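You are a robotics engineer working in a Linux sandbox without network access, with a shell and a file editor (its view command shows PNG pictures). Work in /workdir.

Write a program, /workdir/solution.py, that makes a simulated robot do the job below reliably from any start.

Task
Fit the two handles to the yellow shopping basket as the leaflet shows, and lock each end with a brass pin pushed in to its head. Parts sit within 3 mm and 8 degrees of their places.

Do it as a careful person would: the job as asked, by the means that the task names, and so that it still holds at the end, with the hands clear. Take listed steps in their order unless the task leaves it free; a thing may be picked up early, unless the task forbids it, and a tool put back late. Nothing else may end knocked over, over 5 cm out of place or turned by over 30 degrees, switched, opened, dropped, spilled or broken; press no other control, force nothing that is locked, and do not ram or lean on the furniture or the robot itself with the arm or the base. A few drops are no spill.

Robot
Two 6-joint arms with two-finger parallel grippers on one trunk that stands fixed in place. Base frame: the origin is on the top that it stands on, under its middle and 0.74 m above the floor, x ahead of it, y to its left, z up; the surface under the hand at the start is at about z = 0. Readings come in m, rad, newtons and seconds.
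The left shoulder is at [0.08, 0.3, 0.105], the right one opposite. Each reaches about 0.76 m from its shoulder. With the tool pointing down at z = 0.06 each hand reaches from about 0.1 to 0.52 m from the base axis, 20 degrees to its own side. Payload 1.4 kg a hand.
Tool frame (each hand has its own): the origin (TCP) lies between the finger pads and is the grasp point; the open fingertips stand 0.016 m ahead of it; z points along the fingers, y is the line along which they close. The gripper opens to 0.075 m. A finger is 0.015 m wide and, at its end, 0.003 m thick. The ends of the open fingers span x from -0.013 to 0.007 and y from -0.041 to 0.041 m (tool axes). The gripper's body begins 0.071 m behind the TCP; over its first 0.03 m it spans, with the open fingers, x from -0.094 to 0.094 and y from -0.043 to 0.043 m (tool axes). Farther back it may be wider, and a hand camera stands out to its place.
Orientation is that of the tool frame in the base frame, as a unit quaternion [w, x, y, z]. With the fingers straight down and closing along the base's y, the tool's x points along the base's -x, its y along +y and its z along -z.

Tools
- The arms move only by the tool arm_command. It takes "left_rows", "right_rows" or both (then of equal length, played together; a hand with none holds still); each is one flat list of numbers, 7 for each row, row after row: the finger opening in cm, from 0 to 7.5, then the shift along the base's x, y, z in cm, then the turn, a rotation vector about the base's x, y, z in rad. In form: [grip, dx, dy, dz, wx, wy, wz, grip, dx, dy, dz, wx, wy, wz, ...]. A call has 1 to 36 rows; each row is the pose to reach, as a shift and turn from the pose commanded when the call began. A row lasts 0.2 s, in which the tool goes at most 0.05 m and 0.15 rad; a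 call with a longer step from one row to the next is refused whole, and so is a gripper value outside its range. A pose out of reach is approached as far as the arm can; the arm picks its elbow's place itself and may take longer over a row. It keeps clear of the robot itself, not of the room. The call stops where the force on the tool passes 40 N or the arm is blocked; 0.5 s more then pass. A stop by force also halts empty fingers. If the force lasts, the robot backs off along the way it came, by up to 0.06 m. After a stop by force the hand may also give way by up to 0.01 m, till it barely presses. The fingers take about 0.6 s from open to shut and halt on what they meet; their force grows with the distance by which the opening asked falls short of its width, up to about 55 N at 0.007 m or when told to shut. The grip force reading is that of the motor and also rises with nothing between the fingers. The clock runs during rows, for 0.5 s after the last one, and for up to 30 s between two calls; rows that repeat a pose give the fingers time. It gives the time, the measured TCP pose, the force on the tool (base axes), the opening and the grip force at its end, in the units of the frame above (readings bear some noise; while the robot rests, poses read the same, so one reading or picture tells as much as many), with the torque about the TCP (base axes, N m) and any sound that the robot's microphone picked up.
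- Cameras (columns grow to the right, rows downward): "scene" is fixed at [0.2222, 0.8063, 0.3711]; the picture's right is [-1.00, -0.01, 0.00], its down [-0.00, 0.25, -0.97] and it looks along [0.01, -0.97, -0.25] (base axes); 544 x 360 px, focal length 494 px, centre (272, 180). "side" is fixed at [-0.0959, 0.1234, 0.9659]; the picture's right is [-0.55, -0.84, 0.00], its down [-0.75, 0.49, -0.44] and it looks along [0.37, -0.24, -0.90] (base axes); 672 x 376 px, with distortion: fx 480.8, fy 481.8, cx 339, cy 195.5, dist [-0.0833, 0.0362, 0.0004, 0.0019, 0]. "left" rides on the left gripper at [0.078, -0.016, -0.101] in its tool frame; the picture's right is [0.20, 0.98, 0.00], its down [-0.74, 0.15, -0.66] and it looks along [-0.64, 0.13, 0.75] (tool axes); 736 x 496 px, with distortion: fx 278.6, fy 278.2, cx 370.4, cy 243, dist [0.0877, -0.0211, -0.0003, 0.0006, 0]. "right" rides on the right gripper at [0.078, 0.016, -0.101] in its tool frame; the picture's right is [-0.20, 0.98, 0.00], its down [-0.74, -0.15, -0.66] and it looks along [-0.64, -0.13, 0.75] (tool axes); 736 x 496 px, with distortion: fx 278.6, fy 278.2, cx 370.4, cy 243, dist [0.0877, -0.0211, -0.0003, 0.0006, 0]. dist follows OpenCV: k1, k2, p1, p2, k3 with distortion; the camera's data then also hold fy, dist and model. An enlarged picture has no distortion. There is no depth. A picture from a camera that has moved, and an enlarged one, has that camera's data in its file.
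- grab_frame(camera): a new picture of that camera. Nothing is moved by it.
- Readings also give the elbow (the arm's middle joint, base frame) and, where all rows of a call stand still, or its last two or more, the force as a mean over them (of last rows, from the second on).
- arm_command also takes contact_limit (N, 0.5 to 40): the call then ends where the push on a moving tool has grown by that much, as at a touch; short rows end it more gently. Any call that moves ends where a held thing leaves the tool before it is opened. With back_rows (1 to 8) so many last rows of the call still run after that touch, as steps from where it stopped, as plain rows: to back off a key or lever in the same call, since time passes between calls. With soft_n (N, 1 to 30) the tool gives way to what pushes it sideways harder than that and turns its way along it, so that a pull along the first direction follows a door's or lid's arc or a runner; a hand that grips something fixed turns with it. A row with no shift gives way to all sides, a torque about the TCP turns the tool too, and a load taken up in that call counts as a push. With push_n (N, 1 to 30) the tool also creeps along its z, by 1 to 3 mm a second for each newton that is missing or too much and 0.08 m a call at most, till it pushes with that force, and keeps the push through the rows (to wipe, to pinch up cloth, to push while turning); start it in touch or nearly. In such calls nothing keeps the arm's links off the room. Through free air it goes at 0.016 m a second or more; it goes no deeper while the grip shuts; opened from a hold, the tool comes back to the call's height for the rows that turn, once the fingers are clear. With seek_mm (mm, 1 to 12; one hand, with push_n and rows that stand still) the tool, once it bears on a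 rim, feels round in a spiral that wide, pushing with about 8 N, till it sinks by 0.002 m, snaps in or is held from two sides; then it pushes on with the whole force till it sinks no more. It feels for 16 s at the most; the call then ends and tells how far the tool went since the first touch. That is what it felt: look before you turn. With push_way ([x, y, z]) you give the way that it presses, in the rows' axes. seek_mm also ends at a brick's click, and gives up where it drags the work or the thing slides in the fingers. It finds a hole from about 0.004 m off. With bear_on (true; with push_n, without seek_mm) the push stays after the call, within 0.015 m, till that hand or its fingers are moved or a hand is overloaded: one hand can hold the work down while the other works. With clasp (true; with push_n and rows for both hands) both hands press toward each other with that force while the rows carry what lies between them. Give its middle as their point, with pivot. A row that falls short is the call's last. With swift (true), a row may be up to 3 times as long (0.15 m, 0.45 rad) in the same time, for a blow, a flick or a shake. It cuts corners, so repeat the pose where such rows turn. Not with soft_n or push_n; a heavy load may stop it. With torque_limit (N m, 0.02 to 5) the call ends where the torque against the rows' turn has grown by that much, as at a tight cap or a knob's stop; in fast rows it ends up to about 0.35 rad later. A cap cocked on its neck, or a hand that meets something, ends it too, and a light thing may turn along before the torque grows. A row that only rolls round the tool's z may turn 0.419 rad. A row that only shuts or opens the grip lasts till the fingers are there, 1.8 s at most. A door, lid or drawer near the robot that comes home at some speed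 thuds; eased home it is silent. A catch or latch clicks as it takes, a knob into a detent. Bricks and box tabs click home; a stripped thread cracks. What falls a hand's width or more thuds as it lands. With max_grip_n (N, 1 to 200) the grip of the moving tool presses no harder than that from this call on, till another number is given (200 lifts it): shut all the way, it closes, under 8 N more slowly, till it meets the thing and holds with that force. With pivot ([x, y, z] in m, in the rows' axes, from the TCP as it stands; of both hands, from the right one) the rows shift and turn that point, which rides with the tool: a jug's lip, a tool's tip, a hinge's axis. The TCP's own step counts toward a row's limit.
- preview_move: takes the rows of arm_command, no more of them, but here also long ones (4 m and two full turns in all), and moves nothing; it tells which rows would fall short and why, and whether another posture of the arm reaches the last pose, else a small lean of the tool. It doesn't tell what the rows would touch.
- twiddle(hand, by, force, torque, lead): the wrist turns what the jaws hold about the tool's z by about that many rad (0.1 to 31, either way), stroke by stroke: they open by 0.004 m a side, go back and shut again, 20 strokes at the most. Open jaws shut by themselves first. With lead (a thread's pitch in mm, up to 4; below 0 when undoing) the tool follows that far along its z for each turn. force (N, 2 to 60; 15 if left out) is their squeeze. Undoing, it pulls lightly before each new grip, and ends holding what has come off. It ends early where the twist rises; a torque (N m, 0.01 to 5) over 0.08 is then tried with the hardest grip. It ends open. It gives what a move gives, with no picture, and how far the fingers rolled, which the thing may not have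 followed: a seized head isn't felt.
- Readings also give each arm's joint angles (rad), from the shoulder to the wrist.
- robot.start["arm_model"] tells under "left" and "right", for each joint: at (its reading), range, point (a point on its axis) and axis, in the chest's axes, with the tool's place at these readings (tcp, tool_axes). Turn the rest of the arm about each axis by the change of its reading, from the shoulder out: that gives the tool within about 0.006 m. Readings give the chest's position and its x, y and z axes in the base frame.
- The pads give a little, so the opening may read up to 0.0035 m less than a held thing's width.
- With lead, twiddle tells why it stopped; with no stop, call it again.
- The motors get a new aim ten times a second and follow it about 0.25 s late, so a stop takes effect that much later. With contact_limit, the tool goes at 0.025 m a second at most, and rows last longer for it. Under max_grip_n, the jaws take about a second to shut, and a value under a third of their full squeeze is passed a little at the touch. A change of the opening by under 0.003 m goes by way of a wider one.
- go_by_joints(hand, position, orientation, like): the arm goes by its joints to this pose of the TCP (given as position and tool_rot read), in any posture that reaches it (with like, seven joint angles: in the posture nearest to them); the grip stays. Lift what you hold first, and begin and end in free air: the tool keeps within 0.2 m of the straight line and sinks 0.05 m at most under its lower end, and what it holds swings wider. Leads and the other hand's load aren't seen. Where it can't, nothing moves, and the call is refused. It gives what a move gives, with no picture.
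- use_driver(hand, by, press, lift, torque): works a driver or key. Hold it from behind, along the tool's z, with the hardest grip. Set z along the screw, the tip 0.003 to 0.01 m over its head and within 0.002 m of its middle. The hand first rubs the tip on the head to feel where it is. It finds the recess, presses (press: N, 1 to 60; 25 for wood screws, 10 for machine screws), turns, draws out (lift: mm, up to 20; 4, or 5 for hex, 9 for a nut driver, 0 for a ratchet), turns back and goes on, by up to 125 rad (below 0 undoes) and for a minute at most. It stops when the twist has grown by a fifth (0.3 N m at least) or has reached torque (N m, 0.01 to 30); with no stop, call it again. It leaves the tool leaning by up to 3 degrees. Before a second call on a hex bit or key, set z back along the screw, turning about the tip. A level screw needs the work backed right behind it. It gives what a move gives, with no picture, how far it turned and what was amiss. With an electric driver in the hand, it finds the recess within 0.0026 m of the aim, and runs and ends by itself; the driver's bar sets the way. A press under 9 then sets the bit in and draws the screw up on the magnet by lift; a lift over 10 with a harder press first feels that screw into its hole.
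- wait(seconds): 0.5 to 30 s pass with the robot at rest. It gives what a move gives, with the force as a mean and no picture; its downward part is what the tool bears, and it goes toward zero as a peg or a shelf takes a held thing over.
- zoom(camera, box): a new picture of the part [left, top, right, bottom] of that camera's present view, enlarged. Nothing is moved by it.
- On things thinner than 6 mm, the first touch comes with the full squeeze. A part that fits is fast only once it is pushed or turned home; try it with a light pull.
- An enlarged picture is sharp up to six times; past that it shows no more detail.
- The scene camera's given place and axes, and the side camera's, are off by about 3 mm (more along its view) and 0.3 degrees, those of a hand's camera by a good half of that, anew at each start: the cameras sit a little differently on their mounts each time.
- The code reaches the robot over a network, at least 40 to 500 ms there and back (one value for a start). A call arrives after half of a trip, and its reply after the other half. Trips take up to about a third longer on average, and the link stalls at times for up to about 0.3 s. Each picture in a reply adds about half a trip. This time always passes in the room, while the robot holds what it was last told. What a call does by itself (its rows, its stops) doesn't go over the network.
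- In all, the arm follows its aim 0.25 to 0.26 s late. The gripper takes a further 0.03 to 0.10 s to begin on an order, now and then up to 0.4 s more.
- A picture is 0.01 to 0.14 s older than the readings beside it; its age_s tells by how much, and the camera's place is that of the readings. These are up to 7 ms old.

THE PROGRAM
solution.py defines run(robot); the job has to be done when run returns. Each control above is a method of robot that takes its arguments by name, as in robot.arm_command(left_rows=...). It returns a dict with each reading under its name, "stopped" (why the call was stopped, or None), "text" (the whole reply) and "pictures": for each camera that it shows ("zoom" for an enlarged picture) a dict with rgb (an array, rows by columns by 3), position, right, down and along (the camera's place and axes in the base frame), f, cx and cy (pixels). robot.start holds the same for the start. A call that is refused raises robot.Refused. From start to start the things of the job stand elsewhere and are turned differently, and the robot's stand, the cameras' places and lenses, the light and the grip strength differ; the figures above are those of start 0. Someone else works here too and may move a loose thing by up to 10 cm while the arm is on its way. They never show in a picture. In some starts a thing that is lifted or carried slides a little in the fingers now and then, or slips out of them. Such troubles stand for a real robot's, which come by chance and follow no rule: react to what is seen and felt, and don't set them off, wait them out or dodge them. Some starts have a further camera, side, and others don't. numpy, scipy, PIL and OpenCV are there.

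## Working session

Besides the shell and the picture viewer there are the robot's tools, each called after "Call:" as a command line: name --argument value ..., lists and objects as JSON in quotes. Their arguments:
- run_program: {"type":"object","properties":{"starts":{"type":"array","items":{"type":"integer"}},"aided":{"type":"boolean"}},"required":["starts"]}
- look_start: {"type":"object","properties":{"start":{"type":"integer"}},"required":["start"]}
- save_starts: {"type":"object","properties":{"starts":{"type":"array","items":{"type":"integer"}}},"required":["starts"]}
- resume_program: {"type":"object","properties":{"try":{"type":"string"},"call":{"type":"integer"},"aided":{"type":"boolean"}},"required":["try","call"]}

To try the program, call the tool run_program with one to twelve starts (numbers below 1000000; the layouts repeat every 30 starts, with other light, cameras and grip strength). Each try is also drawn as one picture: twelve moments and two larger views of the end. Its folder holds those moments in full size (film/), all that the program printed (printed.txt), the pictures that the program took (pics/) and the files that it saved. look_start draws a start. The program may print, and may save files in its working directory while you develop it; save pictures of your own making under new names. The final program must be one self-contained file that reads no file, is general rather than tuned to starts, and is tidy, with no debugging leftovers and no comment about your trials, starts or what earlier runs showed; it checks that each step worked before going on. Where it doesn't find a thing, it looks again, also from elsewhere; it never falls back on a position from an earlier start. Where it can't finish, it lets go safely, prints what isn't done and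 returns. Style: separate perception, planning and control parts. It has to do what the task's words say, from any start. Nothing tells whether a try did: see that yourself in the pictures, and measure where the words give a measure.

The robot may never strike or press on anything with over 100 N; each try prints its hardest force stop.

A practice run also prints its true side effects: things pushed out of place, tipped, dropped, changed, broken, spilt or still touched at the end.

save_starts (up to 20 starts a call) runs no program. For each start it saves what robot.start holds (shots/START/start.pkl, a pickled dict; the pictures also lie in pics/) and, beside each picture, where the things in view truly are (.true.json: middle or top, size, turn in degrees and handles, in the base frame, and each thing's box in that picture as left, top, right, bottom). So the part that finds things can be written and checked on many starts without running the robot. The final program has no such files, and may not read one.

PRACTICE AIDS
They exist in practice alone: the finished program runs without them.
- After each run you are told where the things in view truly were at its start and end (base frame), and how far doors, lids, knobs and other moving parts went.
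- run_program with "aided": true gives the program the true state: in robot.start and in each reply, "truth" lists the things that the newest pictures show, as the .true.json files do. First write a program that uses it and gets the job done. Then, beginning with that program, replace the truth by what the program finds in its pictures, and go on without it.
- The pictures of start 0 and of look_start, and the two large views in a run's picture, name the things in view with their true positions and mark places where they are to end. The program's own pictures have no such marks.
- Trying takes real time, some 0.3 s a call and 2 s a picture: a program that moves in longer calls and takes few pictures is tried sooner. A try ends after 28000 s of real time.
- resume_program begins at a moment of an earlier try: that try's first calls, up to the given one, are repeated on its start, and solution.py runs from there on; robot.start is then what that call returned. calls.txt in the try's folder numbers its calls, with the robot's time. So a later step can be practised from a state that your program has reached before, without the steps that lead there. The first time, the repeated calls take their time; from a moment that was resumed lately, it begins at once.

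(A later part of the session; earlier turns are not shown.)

```bash
cd /workdir; cat src/90_job.py; cat devrun.py; cat exp.py
```

```text
# =============================================================================
# The job
# =============================================================================

MOST_STEPS, MOST_TROUBLES = 60, 8


class Job:
    """Does one step after another: first both handles, then the pins of the first handle, then those of the second."""

    def __init__(self, robot):
        self.robot, self.station = robot, Station(robot)
        # What has been seen in its place since the last step was done on it.
        self.seated, self.home = set(), set()
        self.pressed, self.reviewed = [], False
        self.last = 1.0

    def arms(self):
        """The arm that was last at the basket with a free view, then the other one."""
        for side in (self.last, -self.last):
            yield self.station.bring_out(side)

    def choose(self, *options):
        """Carries out the first of the options, each a step and a way to plan it, for which there is room."""
        planner = self.station.planner()
        planners = [planner, planner.lenient()] + [replace(planner.lenient(), failed=[])] * bool(planner.failed)
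        for planner, (step, find) in itertools.product(planners, options):
            if plan := find(planner):
                trace('STEP', getattr(step, '__name__', ''), plan.side, 'room', plan.room, plan.grip.shut, 'penalty', plan.grip.penalty, planner.enough)
                return self.carry_out(step, plan)
        raise Stuck("no way to go on was found")

    def carry_out(self, step, plan):
        """A grip counts as failed unless its step comes to an end."""
        self.last = -plan.side if step is seat_handle else plan.side
        failed = self.station.failed
        self.station.failed = failed if plan.thing is None else [*failed, (plan.side, plan.thing @ plan.grip.open)]
        step(self.station, plan)
        self.station.failed = failed

    def measure(self, sight, place):
        """What the sight of that place gives; if nothing, it is tried from elsewhere."""
        values = (sight(self.arms(), place) for _ in range(3))
        return next((value for value in values if value is not None), None)

    def confirm_handle(self, face):
        height = self.measure(self.station.sight_seat, face)
        trace('seated', height, truths('basket handle'))
        if height is None or height > SEATED_WITHIN:
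            self.station.scene.fitted.remove(face)
            raise Stuck("a handle is not in its sockets")
        self.seated.add(face)

    def confirm_pin(self, socket):
        out = self.measure(self.station.sight_head, socket)
        if out is None:
            self.station.scene.pinned.remove(socket)
            raise Stuck("a pin is not in its hole")
        if out < HOME_WITHIN + 0.4 * MM * min(self.pressed.count(socket), 3):
            self.home.add(socket)
        else:
            self.pressed.append(socket)
            self.choose((partial(press_pin, out=out), lambda planner: planner.push(socket, self.last)),
                        (slide_basket, lambda planner: planner.make_room(socket)))

    def next_handle(self):
        if not self.station.scene.handles:
            raise Stuck("a handle was not found")
        self.choose((seat_handle, Planner.next_handle), (slide_basket, Planner.make_room))

    def next_pin(self, sockets):
        if not self.station.scene.pins:
            raise Stuck("a pin was not found")
        self.choose((insert_pin, lambda planner: best_of(map(planner.lock, sockets))),
                    *((shift_pin, partial(Planner.stage, socket=socket)) for socket in sockets),
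                    (slide_basket, lambda planner: planner.make_room(sockets[0])))

    def step(self):
        """Does the next step. Tells whether there was one."""
        scene = self.station.scene
        empty = [(face, end) for face in scene.fitted for end in (-1, 1) if (face, end) not in scene.pinned]
        if unsure := [face for face in scene.fitted if face not in self.seated]:
            self.confirm_handle(unsure[0])
        elif len(scene.fitted) < 2:
            self.next_handle()
        elif unsure := [socket for socket in scene.pinned if socket not in self.home]:
            self.confirm_pin(unsure[0])
        elif empty:
            self.next_pin([socket for socket in empty if socket[0] == empty[0][0]])
        elif not self.reviewed:
            self.reviewed, self.home = True, {scene.pinned[-1]}
        else:
            return False
        return True

    def clear_hands(self):
        arms = sorted(self.station.arms.values(), key=lambda arm: arm.held is not None)
        for action in (lambda arm: arm.held is None and free_hand(self.station, arm),
                       lambda arm: arm.held is None and self.station.rest(arm),
                       lambda arm: free_hand(self.station, arm), self.station.rest):
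            for arm in arms:
                try:
                    action(arm)
                except (Stuck, self.robot.Refused) as trouble:
                    print(f"While clearing the {arm.name} hand: {trouble}.")

    def work(self):
        troubles, surveyed = 0, False
        for _ in range(MOST_STEPS):
            try:
                if self.station.scene.basket is None:
                    self.station.get_bearings()
                if not surveyed:
                    self.station.survey(thorough=troubles > 0)
                    keep(self.station)
                    surveyed = True
                if not self.step():
                    break
            except Replan as change:
                trace('REPLAN', change)
                for arm in self.station.arms.values():
                    arm.withdraw()
            except (Stuck, self.robot.Refused) as trouble:
                print(f"Trouble: {trouble}.", TAP[0].n)
                trace('TROUBLE', trouble)
                troubles, surveyed = troubles + 1, False
                if troubles > MOST_TROUBLES:
                    break
                self.clear_hands()
                self.station.daring = 3 * MM * troubles
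        self.clear_hands()

    def report(self):
        handles, pins = 2 - len(self.seated), 4 - len(self.home)
        print(f"Not done: {handles} of 2 handles and {pins} of 4 pins." if handles or pins else "Both handles are fitted and locked.")

import pickle
np.set_printoptions(precision=4,suppress=True,linewidth=160)
class Tap:
    """development wrapper: records every call"""
    def __init__(s,robot): s.r=robot; s.start=robot.start; s.Refused=robot.Refused; s.log=[]; s.last={k:v for k,v in robot.start.items() if k not in('pictures','text','arm_model')}; s.truth=robot.start.get('truth'); s.n=0; s.note=''; s.extra=None
    def __getattr__(s,name):
        if name.startswith('__'): raise AttributeError(name)
        def call(**kw):
            s.n+=1
            r=getattr(s.r,name)(**kw)
            if 'left_position' in r: s.last={k:v for k,v in r.items() if k not in('pictures','text','truth')}
            if r.get('truth'): s.truth=r['truth']
            odd={k:r[k] for k in r if not k.startswith(('left_','right_','chest','left joints','right joints','head pan')) and k not in('time','stopped','text','pictures','truth','stops so far')}
            if name not in('grab_frame','zoom','preview_move') and (r.get('stopped') or odd): trace('   [call',name,r.get('stopped'),odd,']')
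            s.log.append(dict(n=s.n,name=name,kw=kw,read=s.last,truth=r.get('truth'),text=r['text'],note=s.note,extra=s.extra() if s.extra else None))
            return r
        return call
    def save(s): pickle.dump(s.log,open('dump.pkl','wb'))
def things(t,name): return [x for x in t or [] if x['name']==name]
def tframe(x,z=0): return upright(x['centre'][0],x['centre'][1],wrap(np.radians(x['yaw']+90),np.pi),z)
def pinframe(x): return upright(*x['centre'][:2],np.radians(x['yaw']+90),.0055)@pose((-.0083,0,0))
def mmdeg(T): return (six(T)*[1e3,1e3,1e3,57.3,57.3,57.3]).round(1)
TAP=[]
def trace(*a):
    f=lambda x:(mmdeg(x) if x.shape==(4,4) else x.round(4)) if isinstance(x,np.ndarray) else (round(float(x),4) if isinstance(x,(float,np.floating)) else x)
    with open('trace.txt','a') as o: print(('%d %.0fs'%(TAP[0].n,TAP[0].last['time'])) if TAP else '',*map(f,a),file=o)
def truths(name):
    """true places of the things of that name in the true basket's frame, mm"""
    t=TAP[0].truth; b=things(t,'shopping basket')
    if not b: return None
    F=inverse(tframe(b[0]))
    return [(tuple((carry(F,x['centre'])*1e3).round().astype(int).tolist()),x.get('tilt')) for x in things(t,name) if x['centre'][2]>.05]
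def plain(scene):
    return dict(basket=scene.basket,handles=scene.handles,pins=scene.pins,holders=scene.holders,others=[(b.frame,b.half) for b in scene.others],fitted=scene.fitted,pinned=scene.pinned)
KEPT=[]
def keep(S): 
    KEPT.append(copy.deepcopy(dict(n=TAP[0].n,scene=plain(S.scene),state=S.calibration.state,cov=S.calibration.covariance))); pickle.dump(KEPT,open('scenes.pkl','wb'))
import threading,os,time as _time,sys,traceback
LIMIT=600
def run(robot):
    robot=Tap(robot); TAP[:]=[robot]; t0=_time.time(); me=threading.get_ident()
    def bark():
        print('WATCHDOG'); print(''.join(traceback.format_stack(sys._current_frames()[me])[-5:])); sys.stdout.flush()
        try: robot.save()
        finally: os._exit(3)
    dog=threading.Timer(LIMIT,bark); dog.daemon=True; dog.start()
    try: go(robot)
    finally: dog.cancel(); robot.save(); print('real %.0f s'%(_time.time()-t0),'cpu %.0f'%_time.process_time(),'calls',robot.n,'sim',robot.last['time'])
def watch(robot,S):
    robot.extra=lambda:{a.name:(a.tool,a.mount) for a in S.arms.values()}|{'basket':S.scene.basket,'held':{a.name:a.held.frame for a in S.arms.values() if a.held},
        'scene':copy.deepcopy(plain(S.scene)),'cal':S.calibration.state.copy(),'balls':{a.name:a.held.balls for a in S.arms.values() if a.held}}
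LIMIT=3000
MOST_TROUBLES=5
def go(robot):
    J=Job(robot); watch(robot,J.station)
    J.work(); J.report()
```

```bash
cd /workdir; cat src/60_grips.py src/62_plans.py
```

```text
# =============================================================================
# Planning: grips
# =============================================================================

def raised(frames, *heights):
    """Each frame at each of the heights above itself: (N, heights, 4, 4)."""
    return np.array([pose(height * EZ) for height in heights]) @ frames[:, None]


def drawn_back(frames, *distances, axis=EZ):
    """Each frame drawn back along its own axis by each of the distances: (N, distances, 4, 4)."""
    return frames[:, None] @ np.array([pose(-distance * axis) for distance in distances])


@dataclass(eq=False)
class Grip:
    """The tool in a thing's frame, with open and with shut fingers.

    A less sure grip has a penalty, counted as lost room. Drawn back by the stroke, the fingers are clear of the thing.
    """
    open: np.ndarray
    shut: np.ndarray
    opening: float
    width: float
    penalty: float = 0.0
    stroke: float = 0.04

    @property
    def clear(self):
        return self.open @ pose(-self.stroke * EZ)


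def fingertips_at(point, rotation):
    """The tool with that turn whose fingertips' lower corner is at the point's height, and their middle over it."""
    corners = FINGER_PIECES[0][:2] @ rotation.T
    return pose(point - np.r_[corners[:, :2].mean(0), corners[:, 2].min()], rotation)


def side_grip(tilt, lean=0, reverse=False, skew=0, shank=False):
    """Across a lying pin's head or shank; angles in degrees. Tilt lowers the camera, which is behind the pin unless reversed.

    A skewed pin turns square to the fingers as they shut.
    """
    tilt, lean, skew = np.radians([tilt, lean, skew])
    ahead = 6 * MM * max(0, np.sin(tilt))
    at = pose((17 * MM - ahead * reverse if shank else -3.5 * MM + ahead * (not reverse)) * EX)
    opening = 0.022 + 0.012 * abs(skew)
    tips = ((opening / 2 + 3 * MM) * abs(np.sin(lean)) - HEAD_RADIUS) * EZ
    tool = pose(rotation=turn(lean * EX)) @ fingertips_at(tips, turn(np.pi * reverse * EZ) @ turn(-tilt * EY) @ FINGERS_DOWN)
    penalty = 0.07 * lean ** 2 + 0.025 * skew ** 2 + 0.003 * abs(tilt) + 5 * MM * shank + 3 * MM * (tilt > 0.7)
    return Grip(at @ upright(0, 0, skew) @ tool, at @ tool, opening, 2 * (SHANK_RADIUS if shank else HEAD_RADIUS), penalty)


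def end_grip(tilt, side):
    """From a lying pin's tip to the back of its head."""
    point = np.array([(PIN_TIP - HEAD_HALF) / 2, 0, -HEAD_RADIUS])
    tool = fingertips_at(point, turn(side * np.pi / 2 * EZ) @ turn(-np.radians(tilt) * EY) @ FINGERS_DOWN)
    return Grip(tool, tool, 0.042, PIN_TIP + HEAD_HALF, (7 + 0.02 * abs(tilt)) * MM)


def top_grip(yaw, tilt):
    """On the head of a pin that hangs upright; angles in degrees."""
    rotation = turn(np.radians(yaw) * EZ) @ turn(-np.radians(tilt) * EY) @ FINGERS_DOWN
    tool = pose(rotation=TIP_DOWN.T) @ fingertips_at(-2.5 * MM * EZ, rotation)
    return Grip(tool, tool, 0.026, 2 * HEAD_RADIUS, 0.1 * MM * abs(tilt))


def release(pin):
    """How the pin is let go, in the frame of where it is to lie: one that hung is stood aslant on its tip and topples."""
    return pose(PIN_TIP * EX - HEAD_RADIUS * EZ, turn(1.2 * EY)) @ pose(-PIN_TIP * EX) if hangs(pin) else np.eye(4)


def pusher(tilt, reverse):
    """Shut fingertips against the back of a pin's head."""
    tool = pose((-HEAD_HALF, 0, -2.5 * MM), turn(np.pi * reverse * EZ) @ turn(-np.radians(tilt) * EY) @ FINGERS_DOWN)
    tool = tool @ pose(-FINGER_PIECES[0][0 if reverse else 1])
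    return Grip(tool, tool, 0, 0)


def arch_grip(angle, tilt, reverse):
    """On the faces of a handle's arch at an angle from its top, with the tool tilted in the handle's plane; in degrees."""
    point = ARCH_Z * EZ + turn(np.radians(angle) * EY) @ EZ * (SOCKET_X - MM)
    tool = pose(point, turn(np.radians(tilt) * EY) @ turn(np.pi * reverse * EZ) @ FINGERS_DOWN) @ pose((3 * MM, 0, -4 * MM))
    x, _, z = carry(inverse(tool), HANDLE_BALLS[:, :3]).T
    stroke = 0.038 - z[(x < 0.012) & (x > np.minimum(z - 0.027, -0.012))].min()
    return Grip(tool, tool, 0.032, HANDLE_THICKNESS, (0.04 * abs(angle) + 0.08 * abs(tilt - angle)) * MM, stroke)


def rim_grip(wall, along, tilt, reverse):
    """On one of the basket's four walls, at a distance from its middle, with the tool tilted along it."""
    frame = upright(0, 0, wall * np.pi / 2) @ pose((along, BASKET_HALF[1 - wall % 2], BASKET_HEIGHT - 0.012), turn(np.radians(tilt) * EY))
    tool = frame @ pose(rotation=turn(np.pi * reverse * EZ) @ FINGERS_DOWN) @ pose(6 * MM * EX)
    return Grip(tool, tool, 0.03, 3.5 * MM, 0.1 * abs(along) + abs(tilt) * 0.04 * MM)


# Balls that fill each thing when it is carried.
PIN_BALLS = np.r_[beads(-3 * MM * EX, 3 * MM * EX, 2, HEAD_RADIUS), beads(0.012 * EX, 0.021 * EX, 2, SHANK_RADIUS)]
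HANDLE_BALLS = np.array([(*carry(box.frame, share * box.half[0] * EX), 6 * MM)
                         for box in handle_boxes(np.eye(4)) for share in (-0.8, -0.4, 0, 0.4, 0.8)])

BOTH = (False, True)
# Families of grips from which a pin can go into its hole; the first of each is the plain one.
LOCKING_GRIPS = [[side_grip(tilt, lean, reverse, skew) for lean in (0, -10, 10) for skew in (0, -20, 20)]
                 for tilt, reverse in ((0, True), (-12, True), (13, True), (33, False), (28, False))]
PLAIN_GRIPS = [side_grip(tilt, 0, reverse) for tilt in (0, -20, 20, 40) for reverse in BOTH]
PIN_GRIPS = [side_grip(tilt, lean, reverse, skew, shank) for tilt, lean, reverse, skew, shank
             in itertools.product(range(-30, 46, 15), range(-20, 21, 10), BOTH, range(-30, 31, 15), BOTH)
             if not shank or (tilt >= 30 if reverse else tilt <= 0)]
PIN_GRIPS += [end_grip(tilt, side) for tilt in range(-30, 46, 15) for side in (-1, 1)]
TOP_GRIPS = [top_grip(*choice) for choice in itertools.product(range(0, 360, 15), (0, -15, 15, 30))]
PUSHERS = [pusher(*choice) for choice in ((-10, True), (-25, True), (0, True), (13, True), (45, False), (38, False), (30, False))]
HANDLE_GRIPS = [arch_grip(*choice) for choice in itertools.product(range(-80, 81, 20), range(-55, 56, 5), BOTH)]
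HANDLE_GRIPS = [grip for grip in HANDLE_GRIPS if grip.stroke < 0.06]
BASKET_GRIPS = [rim_grip(*choice) for choice in itertools.product(range(4), (0, -0.02, 0.02), (0, -20, 20), BOTH)]


def basket_balls(scene):
    boxes = basket_boxes(np.eye(4)) + replace(scene, basket=np.eye(4)).on_basket()
    points = hull_points([box.corners() for box in boxes], 0.016)
    return np.c_[points, np.full(len(points), 2 * MM)]


# =============================================================================
# Planning: which hand takes what, how, and where to
# =============================================================================

ABOVE_PIN, LOOK_HEIGHT = 0.06, 0.028
HANDLE_LIFT, HANDLE_HOVER = 0.03, SOCKET_TOP - SEATED_Z + 5 * MM
# How far a pin is out of its home: well before the hole, and with its tip at the mouth.
PIN_STANDOFF, PIN_HOVER = 0.04, PIN_TIP - HEAD_HALF + 3 * MM
SAFE_IN_HOLE, HOME_WITHIN, SEATED_WITHIN = 11 * MM, 1.5 * MM, 2 * MM
LEANS = np.radians([0, 10, -10, 20, -20, 24, -24, 28, -28, 32, -32, 36, -36])
CAMERA_PLACE = np.array([0.078, 0, -0.101])


@dataclass
class Plan:
    """A hand takes a thing with a grip and brings it to the goal."""
    score: float
    side: float = 0.0
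    thing: np.ndarray = None
    grip: Grip = None
    goal: np.ndarray = None
    room: float = -1.0

    def __bool__(self):
        return bool(self.score > 0)


NO_PLAN = Plan(-1.0)


def best_of(plans):
    return max(plans, key=lambda plan: plan.score, default=NO_PLAN)


@dataclass
class Planner:
    """Chooses hands, grips and places for a scene, for arms with these joint offsets. The idle arm rests.

    So that a failed choice is not simply repeated, it shuns the tool poses at which a hand has failed, and daring lets
    it stray from the best choice by that much room.
    """
    scene: Scene
    offsets: dict
    rng: np.random.Generator
    failed: list = field(default_factory=list)
    daring: float = 0.0
    enough: float = 7 * MM
    worst_grip: float = 8 * MM

    def given(self, **changes):
        return replace(self, scene=replace(self.scene, **changes))

    def without(self, thing):
        return replace(self, scene=self.scene.without(thing))

    def lenient(self):
        return replace(self, enough=3 * MM, worst_grip=np.inf)

    def scored(self, room, penalty=0.0):
        """Above zero where the room is enough."""
        return np.where(room >= self.enough, room - penalty + 0.05 + self.daring * self.rng.random(np.shape(room)), -1.0)

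    def untried(self, side, tools):
        """Plenty of room for each tool pose, but none for one like those at which that hand has failed."""
        rooms = np.full(len(tools), PLENTY)
        for failed in (tool for hand, tool in self.failed if hand == side):
            rooms[(length((tools - failed)[:, :3, 3]) < 0.012) & (length(rotvec(tools @ inverse(failed))) < 0.25)] = -1
        return rooms

    def space(self, side, gap, load=np.zeros((0, 4))):
        return Space(side, self.scene.obstacles(), arm_boxes(-side, rest_joints(-side), OPEN), gap, load, self.offsets[side])

    # ---- pins on the table

    def pick_rooms(self, side, pin, grips):
        """The room for each grip; none where the hand's camera would not see the pin on the way down."""
        ways = raised(pin @ np.array([grip.open for grip in grips]), 0, LOOK_HEIGHT, ABOVE_PIN)
        eyes = ways[:, 1:, :3, :3] @ (CAMERA_PLACE - 0.016 * side * EY) + ways[:, 1:, :3, 3]
        hidden = self.scene.hides(eyes, pin).all(1)
        rooms = np.where(hidden | (np.array([grip.penalty for grip in grips]) > self.worst_grip), -1, self.untried(side, ways[:, 0]))
        for opening in {grip.opening for grip in grips}:
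            rows = [index for index, grip in enumerate(grips) if grip.opening == opening]
            rooms[rows] = self.without(pin).space(side, opening).least_room(ways[rows], rooms[rows])
        return rooms

    def can_pick(self, pin):
        choices = [TOP_GRIPS] if hangs(pin) else [PLAIN_GRIPS, PIN_GRIPS]
        return any((self.pick_rooms(side, pin, grips) >= self.enough).any() for grips in choices for side in SIDES.values())

    def spots(self, side, grips, count=700):
        """Places where a pin may be laid for that hand to take with one of the grips, and the room there."""
        places = self.rng.uniform((0.06, -0.45, HEAD_RADIUS), (0.46, 0.3, HEAD_RADIUS), (8 * count, 3))
        places = places[(self.scene.distance(places) > 0.04) & in_work_area(places)][:count]
        spots = np.array([upright(x, y, self.rng.uniform(-np.pi, np.pi), z) for x, y, z in places])
        space = self.space(side, 0.034)
        rooms = np.max([space.least_room(raised(spots @ grip.shut, 0, ABOVE_PIN)) for grip in grips], 0)
        roomy = rooms > self.enough + 3 * MM
        return spots[roomy], rooms[roomy] - 3 * MM

    def lay(self, side, pin, grip, spots, rooms):
        """The best of the spots for a pin that is held with that grip."""
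        room = self.space(side, grip.opening).least_room(raised(spots @ release(pin) @ grip.shut, 0, ABOVE_PIN), rooms)
        scores = self.scored(room, grip.penalty + 0.01 * length(spots[:, :3, 3] - pin[:3, 3]))
        return Plan(scores.max(), side, pin, grip, spots[scores.argmax()]) if len(spots) else NO_PLAN

    def shift_pin(self, pin, spots, rooms):
        """The best way to bring a pin to one of the spots."""
        plans, grips = [], TOP_GRIPS if hangs(pin) else PIN_GRIPS
        for side in SIDES.values():
            picks = self.pick_rooms(side, pin, grips)
            scores = self.scored(picks, np.array([grip.penalty for grip in grips]))
            for index in np.argsort(-scores)[:24]:
                if scores[index] > max(0, best_of(plans).score + MM):
                    plans.append(self.without(pin).lay(side, pin, grips[index], spots, np.minimum(rooms, picks[index])))
        return best_of(plans)

    # ---- pins into their holes

    def insertion(self, side, socket, grip):
        """Brings a pin that is held, or pushed, with that grip into the socket; the goal is leaned about its axis."""
        own_lean = np.arctan(grip.shut[2, 1] / grip.shut[1, 1])
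        homes = hole(self.scene.basket, *socket) @ np.array([pose(rotation=turn(lean * EX)) for lean in LEANS - own_lean])
        ways = drawn_back(homes, 2 * MM, PIN_HOVER, PIN_STANDOFF, axis=EX) @ grip.shut
        space = self.without(self.scene.basket).space(side, grip.width + MM)
        space.obstacles += [replace(box, slack=6 * MM) for box in self.scene.basket_parts()]
        rooms = space.least_room(ways)
        scores = self.scored(rooms, 6 * MM * np.abs(LEANS))
        return Plan(scores.max(), side, None, grip, homes[scores.argmax()], rooms[scores.argmax()])

    def ways_in(self, socket):
        """Each hand and family of grips that can serve the socket, as (plan, grips), best first."""
        ways = [(self.insertion(side, socket, grips[0]), grips) for side in SIDES.values() for grips in LOCKING_GRIPS]
        return sorted((way for way in ways if way[0]), key=lambda way: -way[0].score)

    def push(self, socket, near=0):
        """Presses a pin home with shut fingers, by choice with the hand on the near side."""
        plans = [self.insertion(side, socket, grip) for side in SIDES.values() for grip in PUSHERS]
        return best_of([replace(plan, score=plan.score + 6 * MM * (plan.side == near)) for plan in plans if plan])

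    def lock(self, socket):
        """Takes a pin as it lies and puts it into the socket."""
        plans = []
        for (way, grips), pin in itertools.product(self.ways_in(socket), itertools.filterfalse(hangs, self.scene.pins)):
            picks = self.pick_rooms(way.side, pin, grips)
            scores = self.scored(np.minimum(picks, way.room), np.array([grip.penalty for grip in grips]) - 0.2 * (picks + way.room))
            plans.append(Plan(scores.max(), way.side, pin, grips[scores.argmax()], way.goal, min(picks[scores.argmax()], way.room)))
        return best_of(plans)

    def stage(self, socket):
        """Lays a pin so that it can be taken to the socket, or else where the socket's hand can take it at all."""
        ways = self.ways_in(socket)[:3]
        choices = [(way.side, grips[:1], count) for count in (700, 2500) for way, grips in ways]
        for side, grips, count in choices + [(way.side, PLAIN_GRIPS[:2], 400) for way, _ in ways[:1]]:
            for pin in sorted(self.scene.pins, key=lambda pin: -side * pin[1, 3]):
                plan = self.shift_pin(pin, *self.without(pin).spots(side, grips, count))
                if plan:
                    return plan
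        return NO_PLAN

    # ---- handles

    def seating(self, side, grips, goal, rooms):
        """For each grip, the room for bringing a handle to that seat and leaving it there."""
        tools, clear = (goal @ np.array(poses) for poses in zip(*((grip.shut, grip.clear) for grip in grips)))
        ways = np.concatenate([raised(tools, HANDLE_HOVER + 8 * MM, 0), clear[:, None]], 1)
        return self.space(side, grips[0].opening).least_room(ways, rooms)

    def seats(self, face):
        """A handle fits either way round."""
        return [seat(self.scene.basket, face) @ upright(0, 0, yaw) for yaw in (0, np.pi)]

    def fit_handle(self, handle, face):
        """Takes the handle to that side of the basket."""
        plans, rest = [], self.without(handle)
        tools, clear = (handle @ np.array(poses) for poses in zip(*((grip.shut, grip.clear) for grip in HANDLE_GRIPS)))
        penalties = np.array([grip.penalty for grip in HANDLE_GRIPS])
        for side, goal in itertools.product(SIDES.values(), self.seats(face)):
            ways = np.concatenate([raised(tools, 0, HANDLE_LIFT), clear[:, None]], 1)
            rooms = rest.space(side, HANDLE_GRIPS[0].opening).least_room(ways, rest.seating(side, HANDLE_GRIPS, goal, self.untried(side, tools)))
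            crossing = 0.05 * max(0, side * (self.scene.basket[1, 3] - goal[1, 3])) + 0.02 * length(goal[:3, 3] - handle[:3, 3])
            scores = self.scored(rooms, penalties + crossing)
            plans.append(Plan(scores.max(), side, handle, HANDLE_GRIPS[scores.argmax()], goal, rooms[scores.argmax()]))
        return best_of(plans)

    def next_handle(self, strict=False):
        """The handle to fit now, with an eye to the one after it. If strict, that one has to be possible too."""
        plans = []
        for handle, face in itertools.product(self.scene.handles, sorted({-1, 1} - set(self.scene.fitted))):
            plan = self.fit_handle(handle, face)
            if plan and len(self.scene.handles) > 1 and not self.scene.fitted:
                after = self.without(handle).given(fitted=[face]).next_handle()
                plan = replace(plan, score=plan.score + after.score if after or strict else 0.1 * plan.score)
            plans.append(plan)
        return best_of(plans)

    # ---- the basket

    def carry_basket(self, goal):
        """Takes the basket by its rim and slides it to the goal."""
        basket, plans = self.scene.basket, []
        tools, way = np.array([grip.shut for grip in BASKET_GRIPS]), between(basket, goal, 8)
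        for side in SIDES.values():
            rooms = self.without(basket).space(side, 0.004).least_room(way[None, ::2] @ tools[:, None], self.untried(side, basket @ tools))
            for place in (basket, goal):
                rooms = self.given(basket=place).space(side, 0.03).least_room(drawn_back(place @ tools, 0, BASKET_GRIPS[0].stroke), rooms)
            scores = self.scored(rooms, np.array([grip.penalty for grip in BASKET_GRIPS]))
            plans.append(Plan(scores.max(), side, basket, BASKET_GRIPS[scores.argmax()], goal))
        return best_of(plans)

    def basket_places(self):
        """Places to which the basket can slide, nearest first."""
        basket, balls = self.scene.basket, basket_balls(self.scene)
        steps = np.arange(-0.105, 0.11, 0.015)
        moves = np.array(list(itertools.product(steps, steps, np.radians([0, -6, 6, -12, 12, -20, 20, -28, 28, -45, 45, -65, 65]))))
        moves = moves[np.argsort(length(moves * (1, 1, 0.1)))][1:]
        space = self.without(basket).space(1, 0)
        least = min(self.enough, space.load_room(placed(basket[None], balls)) - MM)
        for x, y, yaw in moves:
            goal = shifted(basket @ upright(0, 0, yaw), (x, y, 0))
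            if all(space.load_room(placed(way, balls)) > least for way in (goal[None], between(basket, goal, 8))):
                yield goal

    def move_basket(self, needs, limit=150):
        """The least move of the basket after which each need, a test of a planner, is met."""
        needs = list(needs)
        for place in itertools.islice(self.basket_places(), limit):
            there = self.given(basket=place)
            unmet = next((need for need in needs if not need(there)), None)
            if unmet is not None:
                needs.sort(key=lambda need: need is not unmet)
            elif plan := self.carry_basket(place):
                return plan
        return NO_PLAN

    def with_handles(self):
        return self.given(handles=[], fitted=[-1, 1])

    def serves(self, socket):
        """Whether a pin can be put into the socket and pressed home, with room to spare."""
        fussy = replace(self.with_handles(), enough=self.enough + 3 * MM)
        return fussy.push(socket) and (socket in self.scene.pinned or fussy.ways_in(socket))

    def make_room(self, socket=None):
        """Moves the basket so that all the rest can be done, or at least the socket or else the next handle."""
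        def served(socket):
            return lambda planner: planner.serves(socket)

        def free(pin):
            return lambda planner: planner.with_handles().can_pick(pin)

        pins = [free(pin) for pin in self.scene.pins if free(pin)(self.given(basket=pose(EX)))]
        sockets = [served(other) for other in SOCKETS if other == socket or other not in self.scene.pinned]
        if socket is None:
            choices = [[lambda planner: planner.next_handle(True), *sockets, *pins], [lambda planner: planner.next_handle()]]
        elif socket in self.scene.pinned:
            choices = [sockets + pins, [served(socket)]]
        else:
            choices = [sockets + pins, [served(socket), lambda planner: any(need(planner) for need in pins)], pins]
        return next(filter(None, (self.move_basket(needs) for needs in choices if not all(need(self) for need in needs))), NO_PLAN)


def face_of(basket, frame):
    return int(np.sign(carry(inverse(basket), frame[:3, 3])[1]))


def socket_of(basket, frame):
    return face_of(basket, frame), int(np.sign(carry(inverse(basket), frame[:3, 3])[0]))
```

```bash
cd /workdir; cat src/70_arm.py src/75_lookout.py
```

```text
# =============================================================================
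# Control: one arm
# =============================================================================

FIRM, SOFT = 200, 1.5


class Stuck(Exception):
    """A step did not work."""


class Replan(Exception):
    """A thing was seen at another place than planned; the scene has been put right."""


@dataclass
class Held:
    """What a hand holds: its pose in the tool's axes and the balls that fill it.

    Origin is the tool's pose when it was taken, and retreat the shift that frees the hand from it when it is put down.
    """
    frame: np.ndarray
    balls: np.ndarray
    origin: np.ndarray
    retreat: np.ndarray


def in_short_steps(origin, poses):
    """The poses, with more of them wherever a step is too long for one row."""
    parts = []
    for start, end in zip([origin, *poses], poses):
        rows = max(length(end[:3, 3] - start[:3, 3]) / 0.047, length(rotvec(end @ inverse(start))) / 0.143)
        parts.append(between(start, end, int(rows) + 1)[1:])
    return np.concatenate(parts)


class Arm:
    """Moves one arm and takes its camera's pictures. It is given true poses and corrects for the readings' errors."""

    def __init__(self, robot, name, calibration):
        self.robot, self.name, self.side, self.calibration = robot, name, SIDES[name], calibration
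        self.angles = None
        self.read(robot.start)
        self.opening = min(OPEN, self.gap)
        self.given_mount = inverse(self.reading) @ Picture(robot.start["pictures"][name]).camera
        self.balance = white_balance(robot.start["pictures"][name]["rgb"])
        self.lens = self._picture(robot.start["pictures"][name], self.camera, 0.06)
        self.lens.cover([carry(self.tool, piece) for gap in (0, 0.02) for piece in gripper_pieces(gap)], 0.06)
        self.lens.free = np.pad(self.lens.free[15:-15, 15:-15], 15)
        self.held = None
        # The shift that frees the hand while it is close to something.
        self.way_out = None

    def read(self, reply):
        w, *xyz = reply[f"{self.name}_tool_rot"]
        self.reading = pose(reply[f"{self.name}_position"], Rotation.from_quat([*xyz, w]).as_matrix())
        before, self.angles = self.angles, joints_for(self.side, self.reading)
        if before is not None:
            self.calibration.moved(self.side, self.angles - before)
        self.gap = reply[f"{self.name}_finger_gap"]
        self.force = np.array(reply[f"{self.name}_contact_force"])
        self.reply = reply

    @property
    def tool(self):
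        return self.calibration.true_tool(self.side, self.angles)

    @property
    def joints(self):
        return joints_for(self.side, self.tool)

    @property
    def mount(self):
        return self.given_mount @ self.calibration.seat(self.side)

    @property
    def camera(self):
        return self.tool @ self.mount

    @property
    def load(self):
        return np.zeros((0, 4)) if self.held is None else np.c_[carry(self.held.frame, self.held.balls[:, :3]), self.held.balls[:, 3]]

    def is_empty(self):
        return self.gap < 1.2 * MM

    def body(self):
        return arm_boxes(self.side, self.joints, self.gap)

    def boxes(self):
        """The arm and its load as obstacles."""
        return arm_boxes(self.side, self.joints, OPEN) + [Box(self.tool @ pose(ball[:3]), np.full(3, ball[3])) for ball in self.load[::2]]

    def space(self, obstacles, other_arm):
        return Space(self.side, obstacles, other_arm, max(self.gap, self.opening), self.load, self.calibration.offsets(self.side))

    def rows(self, origin, poses):
        steps = [(self.opening * 100, *(100 * (p[:3, 3] - origin[:3, 3])), *rotvec(p @ inverse(origin))) for p in poses]
        return {f"{self.name}_rows": [round(float(value), 5) for step in steps for value in step]}

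    def follow(self, tools, strict=True, **options):
        """Plays the poses as rows. Unless strict, the arm may fall short of them."""
        origin, poses = self.reading, self.calibration.read_tools(self.side, np.array(tools))
        if np.isnan(poses).any():
            raise Stuck(f"a pose is beyond the {self.name} arm's reach")
        poses = in_short_steps(origin, poses)
        for _ in range(len(poses)):
            turns = length(rotvec(poses[:36] @ inverse(origin)))
            count = int(np.argmax(np.r_[turns > 2.4, True]))
            self.read(self.robot.arm_command(**self.rows(origin, poses[:count]), **options))
            origin, poses = poses[count - 1], poses[count:]
            short = any("out of reach" in key for key in self.reply) and length(origin[:3, 3] - self.reading[:3, 3]) > 6 * MM
            if (self.reply["stopped"] and not options) or (short and strict):
                raise Stuck(f"the {self.name} arm was stopped: {self.reply['stopped'] or 'out of reach'}")
            if short or self.reply["stopped"] or not len(poses):
                break

    def travel(self, corners, strict=True):
        """Goes along a way through joint space, slower at both of its ends and with a load."""
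        fine = np.concatenate([np.linspace(a, b, 200) for a, b in zip(corners, corners[1:])])
        tools = tool_frame(self.side, fine)
        effort = np.maximum.reduce([length(np.diff(tools[:, :3, 3], axis=0)) / 0.04,
                                    length(rotvec(tools[1:] @ inverse(tools[:-1]))) / 0.13,
                                    np.abs(np.diff(fine, axis=0)).max(1) / 0.16]) * (1.5 if len(self.load) else 1)
        done = np.r_[0, np.cumsum(effort)]
        marks = np.linspace(0, done[-1], int(done[-1]) + 2)
        marks = np.sort(np.r_[marks[1:], marks[1] / 3, marks[-1] - marks[1] / 3])
        self.follow(tools[np.minimum(np.searchsorted(done, marks), len(tools) - 1)], strict)

    def line(self, goal, step=0.015, **options):
        start = self.tool
        count = max(length(goal[:3, 3] - start[:3, 3]) / step, length(rotvec(goal @ inverse(start))) / 0.08)
        self.follow(between(start, goal, int(count) + 1)[1:], **options)

    def twisted(self, goal):
        return length(rotvec(goal @ inverse(self.tool))) > 0.015

    def correct(self, goal, point):
        """One step that brings the tool's point to that of the goal; a slight twist is left as it is."""
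        self.line(goal if self.twisted(goal) else shifted(self.tool, carry(goal, point) - carry(self.tool, point)))

    def settle(self, goal, within=0.6 * MM, tries=4, point=(0, 0, 0)):
        """Corrects what friction leaves between the tool's point and that of the goal."""
        for _ in range(tries):
            if length(carry(goal, point) - carry(self.tool, point)) < within and not self.twisted(goal):
                break
            self.correct(goal, point)

    def creep(self, goal, direction, point, step=3 * MM):
        """Advances along the goal's line in short calls that correct each other, unless something blocks it."""
        distance = (carry(goal, point) - carry(self.tool, point)) @ direction
        for left in np.linspace(distance, 0, int(abs(distance) / step) + 2)[1:]:
            if (carry(goal, point) - carry(self.tool, point)) @ direction - left > step + 3 * MM:
                break
            self.correct(shifted(goal, -left * direction), point)

    def touch_down(self, goal, step=2.5 * MM):
        """Sinks along the goal's upright line until the tool lags behind its orders and bears on something. Gives that lag."""
        lag = 0.0
        for _ in range(12):
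            height = self.tool[2, 3]
            self.line(shifted(self.tool, (*(goal - self.tool)[:2, 3], -step)))
            lag += step - (height - self.tool[2, 3])
            if lag > (3 * MM if self.force[2] > 2.5 else 11 * MM):
                break
        return lag

    def lowest(self):
        """The height of the fingertips' lowest corner."""
        return carry(self.tool, np.concatenate(gripper_pieces(self.gap)[:2]))[:, 2].min()

    def pause(self):
        self.read(self.robot.wait(seconds=0.5))

    def withdraw(self):
        way_out, self.way_out = self.way_out, None
        if way_out is not None:
            self.line(shifted(self.tool, way_out), step=0.008, strict=False)

    def grip(self, opening, force=FIRM):
        self.opening = float(np.clip(opening, 0, OPEN))
        self.read(self.robot.arm_command(**self.rows(np.eye(4), [np.eye(4)]), max_grip_n=force))

    def picture(self):
        return self._picture(self.robot.grab_frame(camera=self.name)["pictures"][self.name], self.camera)

    def zoom(self, whole, points, margin=8):
        """An enlarged picture of the points; whole is a plain picture taken from here."""
        pixels = whole.pixels(points)
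        size = np.array([whole.width, whole.height], float)
        low, high = np.clip(pixels.min(0) - margin, 0, size), np.clip(pixels.max(0) + margin, 0, size)
        half = size / 2 * np.clip(((high - low) / size).max(), 1 / 6, 0.9)
        middle = np.clip((low + high) / 2, half, size - half)
        box = [int(round(value)) for value in (*(middle - half), *(middle + half))]
        return self._picture(self.robot.zoom(camera=self.name, box=box)["pictures"]["zoom"], whole.camera).among(whole.hiding)

    def _picture(self, data, camera, margin=0.02):
        picture = Picture(data, self.balance)
        picture.camera = camera
        picture.cover([carry(camera @ inverse(self.mount), piece) for piece in gripper_pieces(self.gap)], margin)
        return picture


# =============================================================================
# Control: both arms, and looking about
# =============================================================================

class Station:
    """Both arms and what is known of the table."""

    def __init__(self, robot):
        self.rng = np.random.default_rng(0)
        self.calibration = Calibration()
        self.arms = {side: Arm(robot, name, self.calibration) for name, side in SIDES.items()}
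        self.scene = Scene()
        self.failed, self.daring = [], 0.0

    def planner(self):
        return Planner(self.scene, {side: self.calibration.offsets(side) for side in self.arms}, self.rng, self.failed, self.daring)

    def other(self, arm):
        return self.arms[-arm.side]

    def space(self, arm):
        return arm.space(self.scene.obstacles(), self.other(arm).boxes())

    # ---- free moves

    def path(self, arm, joints):
        """A free way to the posture, or None. What the hand carries passes over the basket only if it has to."""
        space = self.space(arm)
        choices = [(space, 0.018), (space, 0.009)]
        if len(arm.load) and self.scene.basket is not None:
            choices.insert(0, (replace(space, barred=[basket_mouth(self.scene.basket)]), 0.018))
        paths = (space.path(arm.joints, joints, margin, self.rng) for space, margin in choices)
        return next(filter(None, paths), None)

    def move(self, arm, joints):
        path = self.path(arm, joints) if joint_room(joints) > -0.1 else None
        if path is None:
            raise Stuck(f"no free way for the {arm.name} arm")
        arm.travel(path)

    def move_to(self, arm, tool):
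        self.move(arm, joints_for(arm.side, tool))

    def rest(self, arm):
        if np.abs(arm.joints - rest_joints(arm.side)).max() > 0.1:
            self.move(arm, rest_joints(arm.side))

    def bring_out(self, side):
        """The arm on that side, with the other one out of its way."""
        self.rest(self.arms[-side])
        return self.arms[side]

    def go_to_view(self, arm, views, scores):
        """Brings the camera to the best place that it can get to, and gives that place's index or None."""
        for index in views.ranked(scores, self.space(arm), arm.joints)[:4]:
            path = self.path(arm, views.joints[index])
            if path is not None:
                arm.travel(path, strict=False)
                return index
        return None

    # ---- looking

    def picture(self, arm):
        picture = arm.picture()
        picture.cover([box.corners() for box in self.other(arm).body() + arm.body()[:2]], 0.02)
        return picture

    def look(self, arm, touched=False):
        """A picture, and the basket as seen in it or None. It learns from the basket, which may have been touched.

        A sight that is at odds with what is known is repeated before it is believed.
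        """
        for repeated in (False, True):
            picture, before = self.picture(arm), self.scene.basket
            fit = locate_basket(picture.without(self.scene.on_basket()), before)
            if not is_basket(fit):
                trace('no basket', '%.2f' % fit.likeness, fit.edges)
                return picture, None
            seen = inverse(picture.camera) @ fit.frame
            for moved in (True,) if touched or before is None else (False, True) if repeated else (False,):
                if self.calibration.sight(arm.side, arm.angles, arm.given_mount, seen, fit.information, moved):
                    if not moved:
                        self.scene.drift(self.calibration.basket @ inverse(before))
                    self.scene.basket, picture.camera = self.calibration.basket, arm.camera
                    trace('look', arm.name, '%.2f' % fit.likeness, fit.edges, 'chi %.1f' % self.calibration.surprise, self.scene.basket)
                    return picture, picture.camera @ seen
                trace('ODD', arm.name, '%.2f' % fit.likeness, fit.edges, 'chi %.1f' % self.calibration.surprise, fit.frame)
            arm.pause()
        return picture, None if before is None else fit.frame

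    def look_at_basket(self, arm, touched=False):
        for _ in range(2):
            picture, basket = self.look(arm, touched)
            if basket is not None:
                return picture, basket
        raise Stuck("the basket is not in sight")

    def brass_at(self, arm, picture, place):
        """An enlarged picture of the place, and the pixels of the brass patch there."""
        zoom = arm.zoom(picture, place + 0.028 * CUBE).among([*self.scene.basket_parts(), *map(holder_box, self.scene.holders)])
        return zoom, brass_patch(zoom, place)

    def sight_pin(self, arm, guess):
        """The fit of a pin at about that pose; None if no brass shows there."""
        zoom, patch = self.brass_at(arm, self.picture(arm), guess[:3, 3])
        if not len(patch):
            return None
        fit = fit_hanging_pin(zoom, patch) if hangs(guess) else fit_lying_pin(zoom, patch, [yaw_of(guess)])
        trace('pin', '%.2f' % fit.likeness, fit.edges, fit.frame)
        return fit

    def watch(self, arms, eyes, points, worth):
        """Brings a hand's camera to one of the eyes, with the points and the basket in sight. Gives that arm.

        Worth rates viewpoints apart from that.
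        """
        for arm in arms:
            views = Viewpoints(arm.side, arm.mount, arm.lens, aimed_postures(arm.side, arm.mount, eyes, points.mean(0), self.rng))
            if len(views.joints):
                idle = self.other(arm).body()
                shown = views.sees(points, [basket_hull(self.scene.basket), *self.scene.on_basket_except(points), *idle]).mean(1)
                scores = ramp(shown, 0.5, 1) * ramp(views.sees_basket(self.scene.basket, idle), 0.3, 0.9) * worth(views)
                if self.go_to_view(arm, views, scores) is not None:
                    return arm
        raise Stuck("no place to look from")

    def watch_handle(self, arms, handle):
        angles = np.linspace(0, np.pi, 7)
        points = carry(handle, np.r_[np.c_[np.cos(angles), 0 * angles, np.sin(angles)] * SOCKET_X + ARCH_Z * EZ,
                                     [(SOCKET_X, 0, 0.045), (-SOCKET_X, 0, 0.045)]])
        alike = self.scene.on_basket_except(points) + [box for other in self.scene.handles for box in handle_boxes(other)]

        def worth(views):
            sight = views.eyes - points.mean(0)
            facing = np.abs(unit(sight) @ handle[:3, 1]) / length(sight)
            return facing * views.apart_from(alike, points) ** 3 * (0.5 + views.apart_from(list(map(holder_box, self.scene.holders)), points))

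        return self.watch(arms, handle_eyes(handle, self.rng), points, worth)

    def sight_handle(self, arm, picture, guess, spread=UPRIGHT):
        """The handle that is at about that pose, or None."""
        picture = picture.among(basket_boxes(self.scene.basket) + list(map(holder_box, self.scene.holders)))
        zoom = arm.zoom(picture, carry(guess, CUBE * (0.065, 0.005, 0.065) + 0.06 * EZ))
        fit = fit_handle([zoom.without([box_between(self.scene.basket, *ends) for ends in socket_boxes()], 0.005)], guess, spread)
        trace('handle', '%.2f' % fit.likeness, fit.edges, inverse(guess) @ fit.frame)
        return fit.frame if fit.likeness > 0.45 and fit.edges >= 25 else None

    def height_of_handle(self, arm, face):
        """How far the handle on that side is above its seat, at its higher end; None if there is none."""
        picture, basket = self.look_at_basket(arm)
        for height in (0, HANDLE_HOVER / 2):
            handle = self.sight_handle(arm, picture, shifted(seat(basket, face), height * EZ))
            if handle is not None:
                return carry(inverse(seat(basket, face)) @ handle, LEG_ENDS)[:, 2].max()
        return None

    def sight_seat(self, arms, face):
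        return self.height_of_handle(self.watch_handle(arms, seat(self.scene.basket, face)), face)

    def sight_head(self, arms, socket):
        """How far the pin in that socket stands out of its home; None if none shows."""
        home = hole(self.scene.basket, *socket)
        points = carry(home, CUBE * (10 * MM, 5 * MM, 0) + (-4 * MM, 0, HEAD_RADIUS))
        below = replace(self.scene, fitted=[], pinned=[])

        def worth(views):
            clear = views.sees(points, [box for face in self.scene.fitted for box in handle_boxes(seat(self.scene.basket, face))]).all(1)
            return clear * (0.3 + bare_behind(views.eyes[:, None], points, below, [])) / length(views.eyes - home[:3, 3])

        arm = self.watch(arms, around(self.rng, home, (-0.045, -0.09, 0.1), (0.03, 0.09, 0.2)), points, worth)
        picture, basket = self.look_at_basket(arm)
        home = hole(basket, *socket)
        zoom = arm.zoom(picture, carry(home, 0.022 * CUBE - 4 * MM * EX))
        fit = fit_head(zoom.among([box for face in self.scene.fitted for box in handle_boxes(seat(basket, face))]), home)
        trace('head', '%.2f' % fit.likeness, fit.edges, inverse(home) @ fit.frame, 'eye', carry(inverse(home), picture.eye), truths('brass pin'))
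        return -(inverse(home) @ fit.frame)[0, 3] if fit.likeness > 0.55 and fit.edges >= 16 else None

    def sight_held_pin(self, arm, near):
        """Looks at the pin in the fingers against the bare table, near that posture. Gives its pose in the camera's axes."""
        blend = self.rng.choice([0, 0, 0.5, 1], (1500, 1))
        joints = near + blend * (arm.joints - near) + self.rng.random((1500, 1)) * self.rng.normal(size=(1500, 6)) * (0.3, 0.3, 0.3, 0.4, 0.4, 0.8)
        views = Viewpoints(arm.side, arm.mount, arm.lens, joints[joint_room(joints) > 0.12])
        around_pin = carry(arm.held.frame, CUBE * (0.022, 0.012, 0.006) + 8 * MM * EX)
        points = placed(tool_frame(arm.side, views.joints), np.c_[around_pin, np.zeros(8)])[..., :3]
        bare = bare_behind(views.eyes[:, None], points, self.scene, self.other(arm).body())
        beside = basket_mouth(self.scene.basket).distance(points.mean(1)) > 0.025
        if self.go_to_view(arm, views, bare ** 8 * beside / (0.03 + views.travel(near))) is None:
            raise Stuck("no place to look at the pin")
        picture = arm.picture()
        zoom = arm.zoom(picture, carry(arm.tool, around_pin))
        fit = fit_held_pin(zoom, arm.tool @ arm.held.frame, arm.tool)
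        trace('held', '%.2f' % fit.likeness, fit.edges, inverse(arm.tool @ arm.held.frame) @ fit.frame)
        if fit.likeness < 0.7:
            raise Stuck("the pin does not show between the fingers")
        arm.held.frame = inverse(arm.tool) @ fit.frame
        return inverse(zoom.camera) @ fit.frame

    # ---- the survey

    def survey_views(self, arm):
        return Viewpoints(arm.side, arm.mount, arm.lens, survey_postures(arm.side, arm.mount, self.rng))

    def get_bearings(self):
        """Finds the basket and looks at it with each hand at several rolls, which tells the arms' errors."""
        for arm in self.arms.values():
            arm.travel([arm.joints, arm.joints - (0, 0.25, 0, 0, 0, 0), rest_joints(arm.side)], strict=False)
        middle = np.array(list(itertools.product(np.linspace(0.1, 0.45, 6), np.linspace(-0.22, 0.22, 7), (0.05,))))
        for arm in self.arms.values():
            views, sights = self.survey_views(arm), 0
            untried = np.ones(len(views.joints))
            for roll in (-1.5, 0, 1.5, -0.8, 0.8, -1.5, 0):
                points = middle if self.scene.basket is None else basket_hull(self.scene.basket).corners()
                share = views.sees(points, self.other(arm).boxes()).mean(1)
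                near = np.minimum(1, 0.36 / length(views.eyes - points.mean(0)))
                rolled = np.exp(-(views.joints[:, 5] - roll * arm.side) ** 2)
                index = self.go_to_view(arm, views, untried * share ** 3 * near * rolled)
                if index is not None:
                    untried[views.travel(views.joints[index]) < 0.08] = 0
                    sights += self.look(arm)[1] is not None
                if sights == 3:
                    break
            self.rest(arm)
        if self.scene.basket is None:
            raise Stuck("the basket was not found")

    def survey(self, thorough):
        """Looks over the whole table and finds all that stands or lies on it; if thorough, also pins that are half hidden."""
        self.scene = Scene(self.scene.basket, fitted=self.scene.fitted, pinned=self.scene.pinned)
        cells = table_grid(0.025).reshape(-1, 3)
        cells = cells[in_work_area(cells) & np.all([box.distance(cells) > 0.005 for box in ROBOT_BOXES], 0)]
        wanted, tried = np.ones(len(cells)), []
        for arm in self.arms.values():
            views = self.survey_views(arm)
            sight = views.eyes[:, None] - cells
            worth = views.sees(cells, [basket_hull(self.scene.basket), *self.other(arm).body()[2:5]])
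            worth = worth * ramp(sight[..., 2] / length(sight), 0.45, 0.8) * ramp(cells[:, 1] * arm.side, -0.15, 0)
            for _ in range(7):
                scores = worth @ wanted
                enough = scores.max() < (14 if len(self.scene.pins) + len(self.scene.pinned) >= 4 else 3)
                index = None if enough else self.go_to_view(arm, views, scores)
                if index is None:
                    break
                picture = self.look(arm)[0].without([basket_hull(self.scene.basket), *self.scene.basket_parts()])
                wanted *= 1 - 0.75 * worth[index] * picture.sees(cells)
                worth[views.travel(views.joints[index]) < 0.05] = 0
                self.scene.pictures.append(picture)
                self.add_pins(arm, picture, brass_spots(picture, 0.5 if thorough else 1), tried)
            self.rest(arm)
        take_stock(self.scene)

    def add_pins(self, arm, picture, spots, tried):
        """Looks closer at each new brass spot, but twice at most at one that is no pin."""
        for place in spots:
            known = any(length(picture.pixels(place) - picture.pixels(pin[:3, 3])) < 0.02 * picture.focal[0] / length(place - picture.eye)
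                        for pin in self.scene.pins)
            if not known and sum(length(place - other) < 0.02 for other in tried) < 2:
                tried.append(place)
                zoom, patch = self.brass_at(arm, picture, place)
                fit = fit_any_pin(zoom, patch) if len(patch) else Fit(np.eye(4))
                trace('spot', '%.2f' % fit.likeness, fit.edges, fit.frame)
                if is_pin(fit) and all(length((fit.frame - other)[:3, 3]) > 0.012 for other in self.scene.pins):
                    self.scene.pins.append(at_rest(fit.frame))
```

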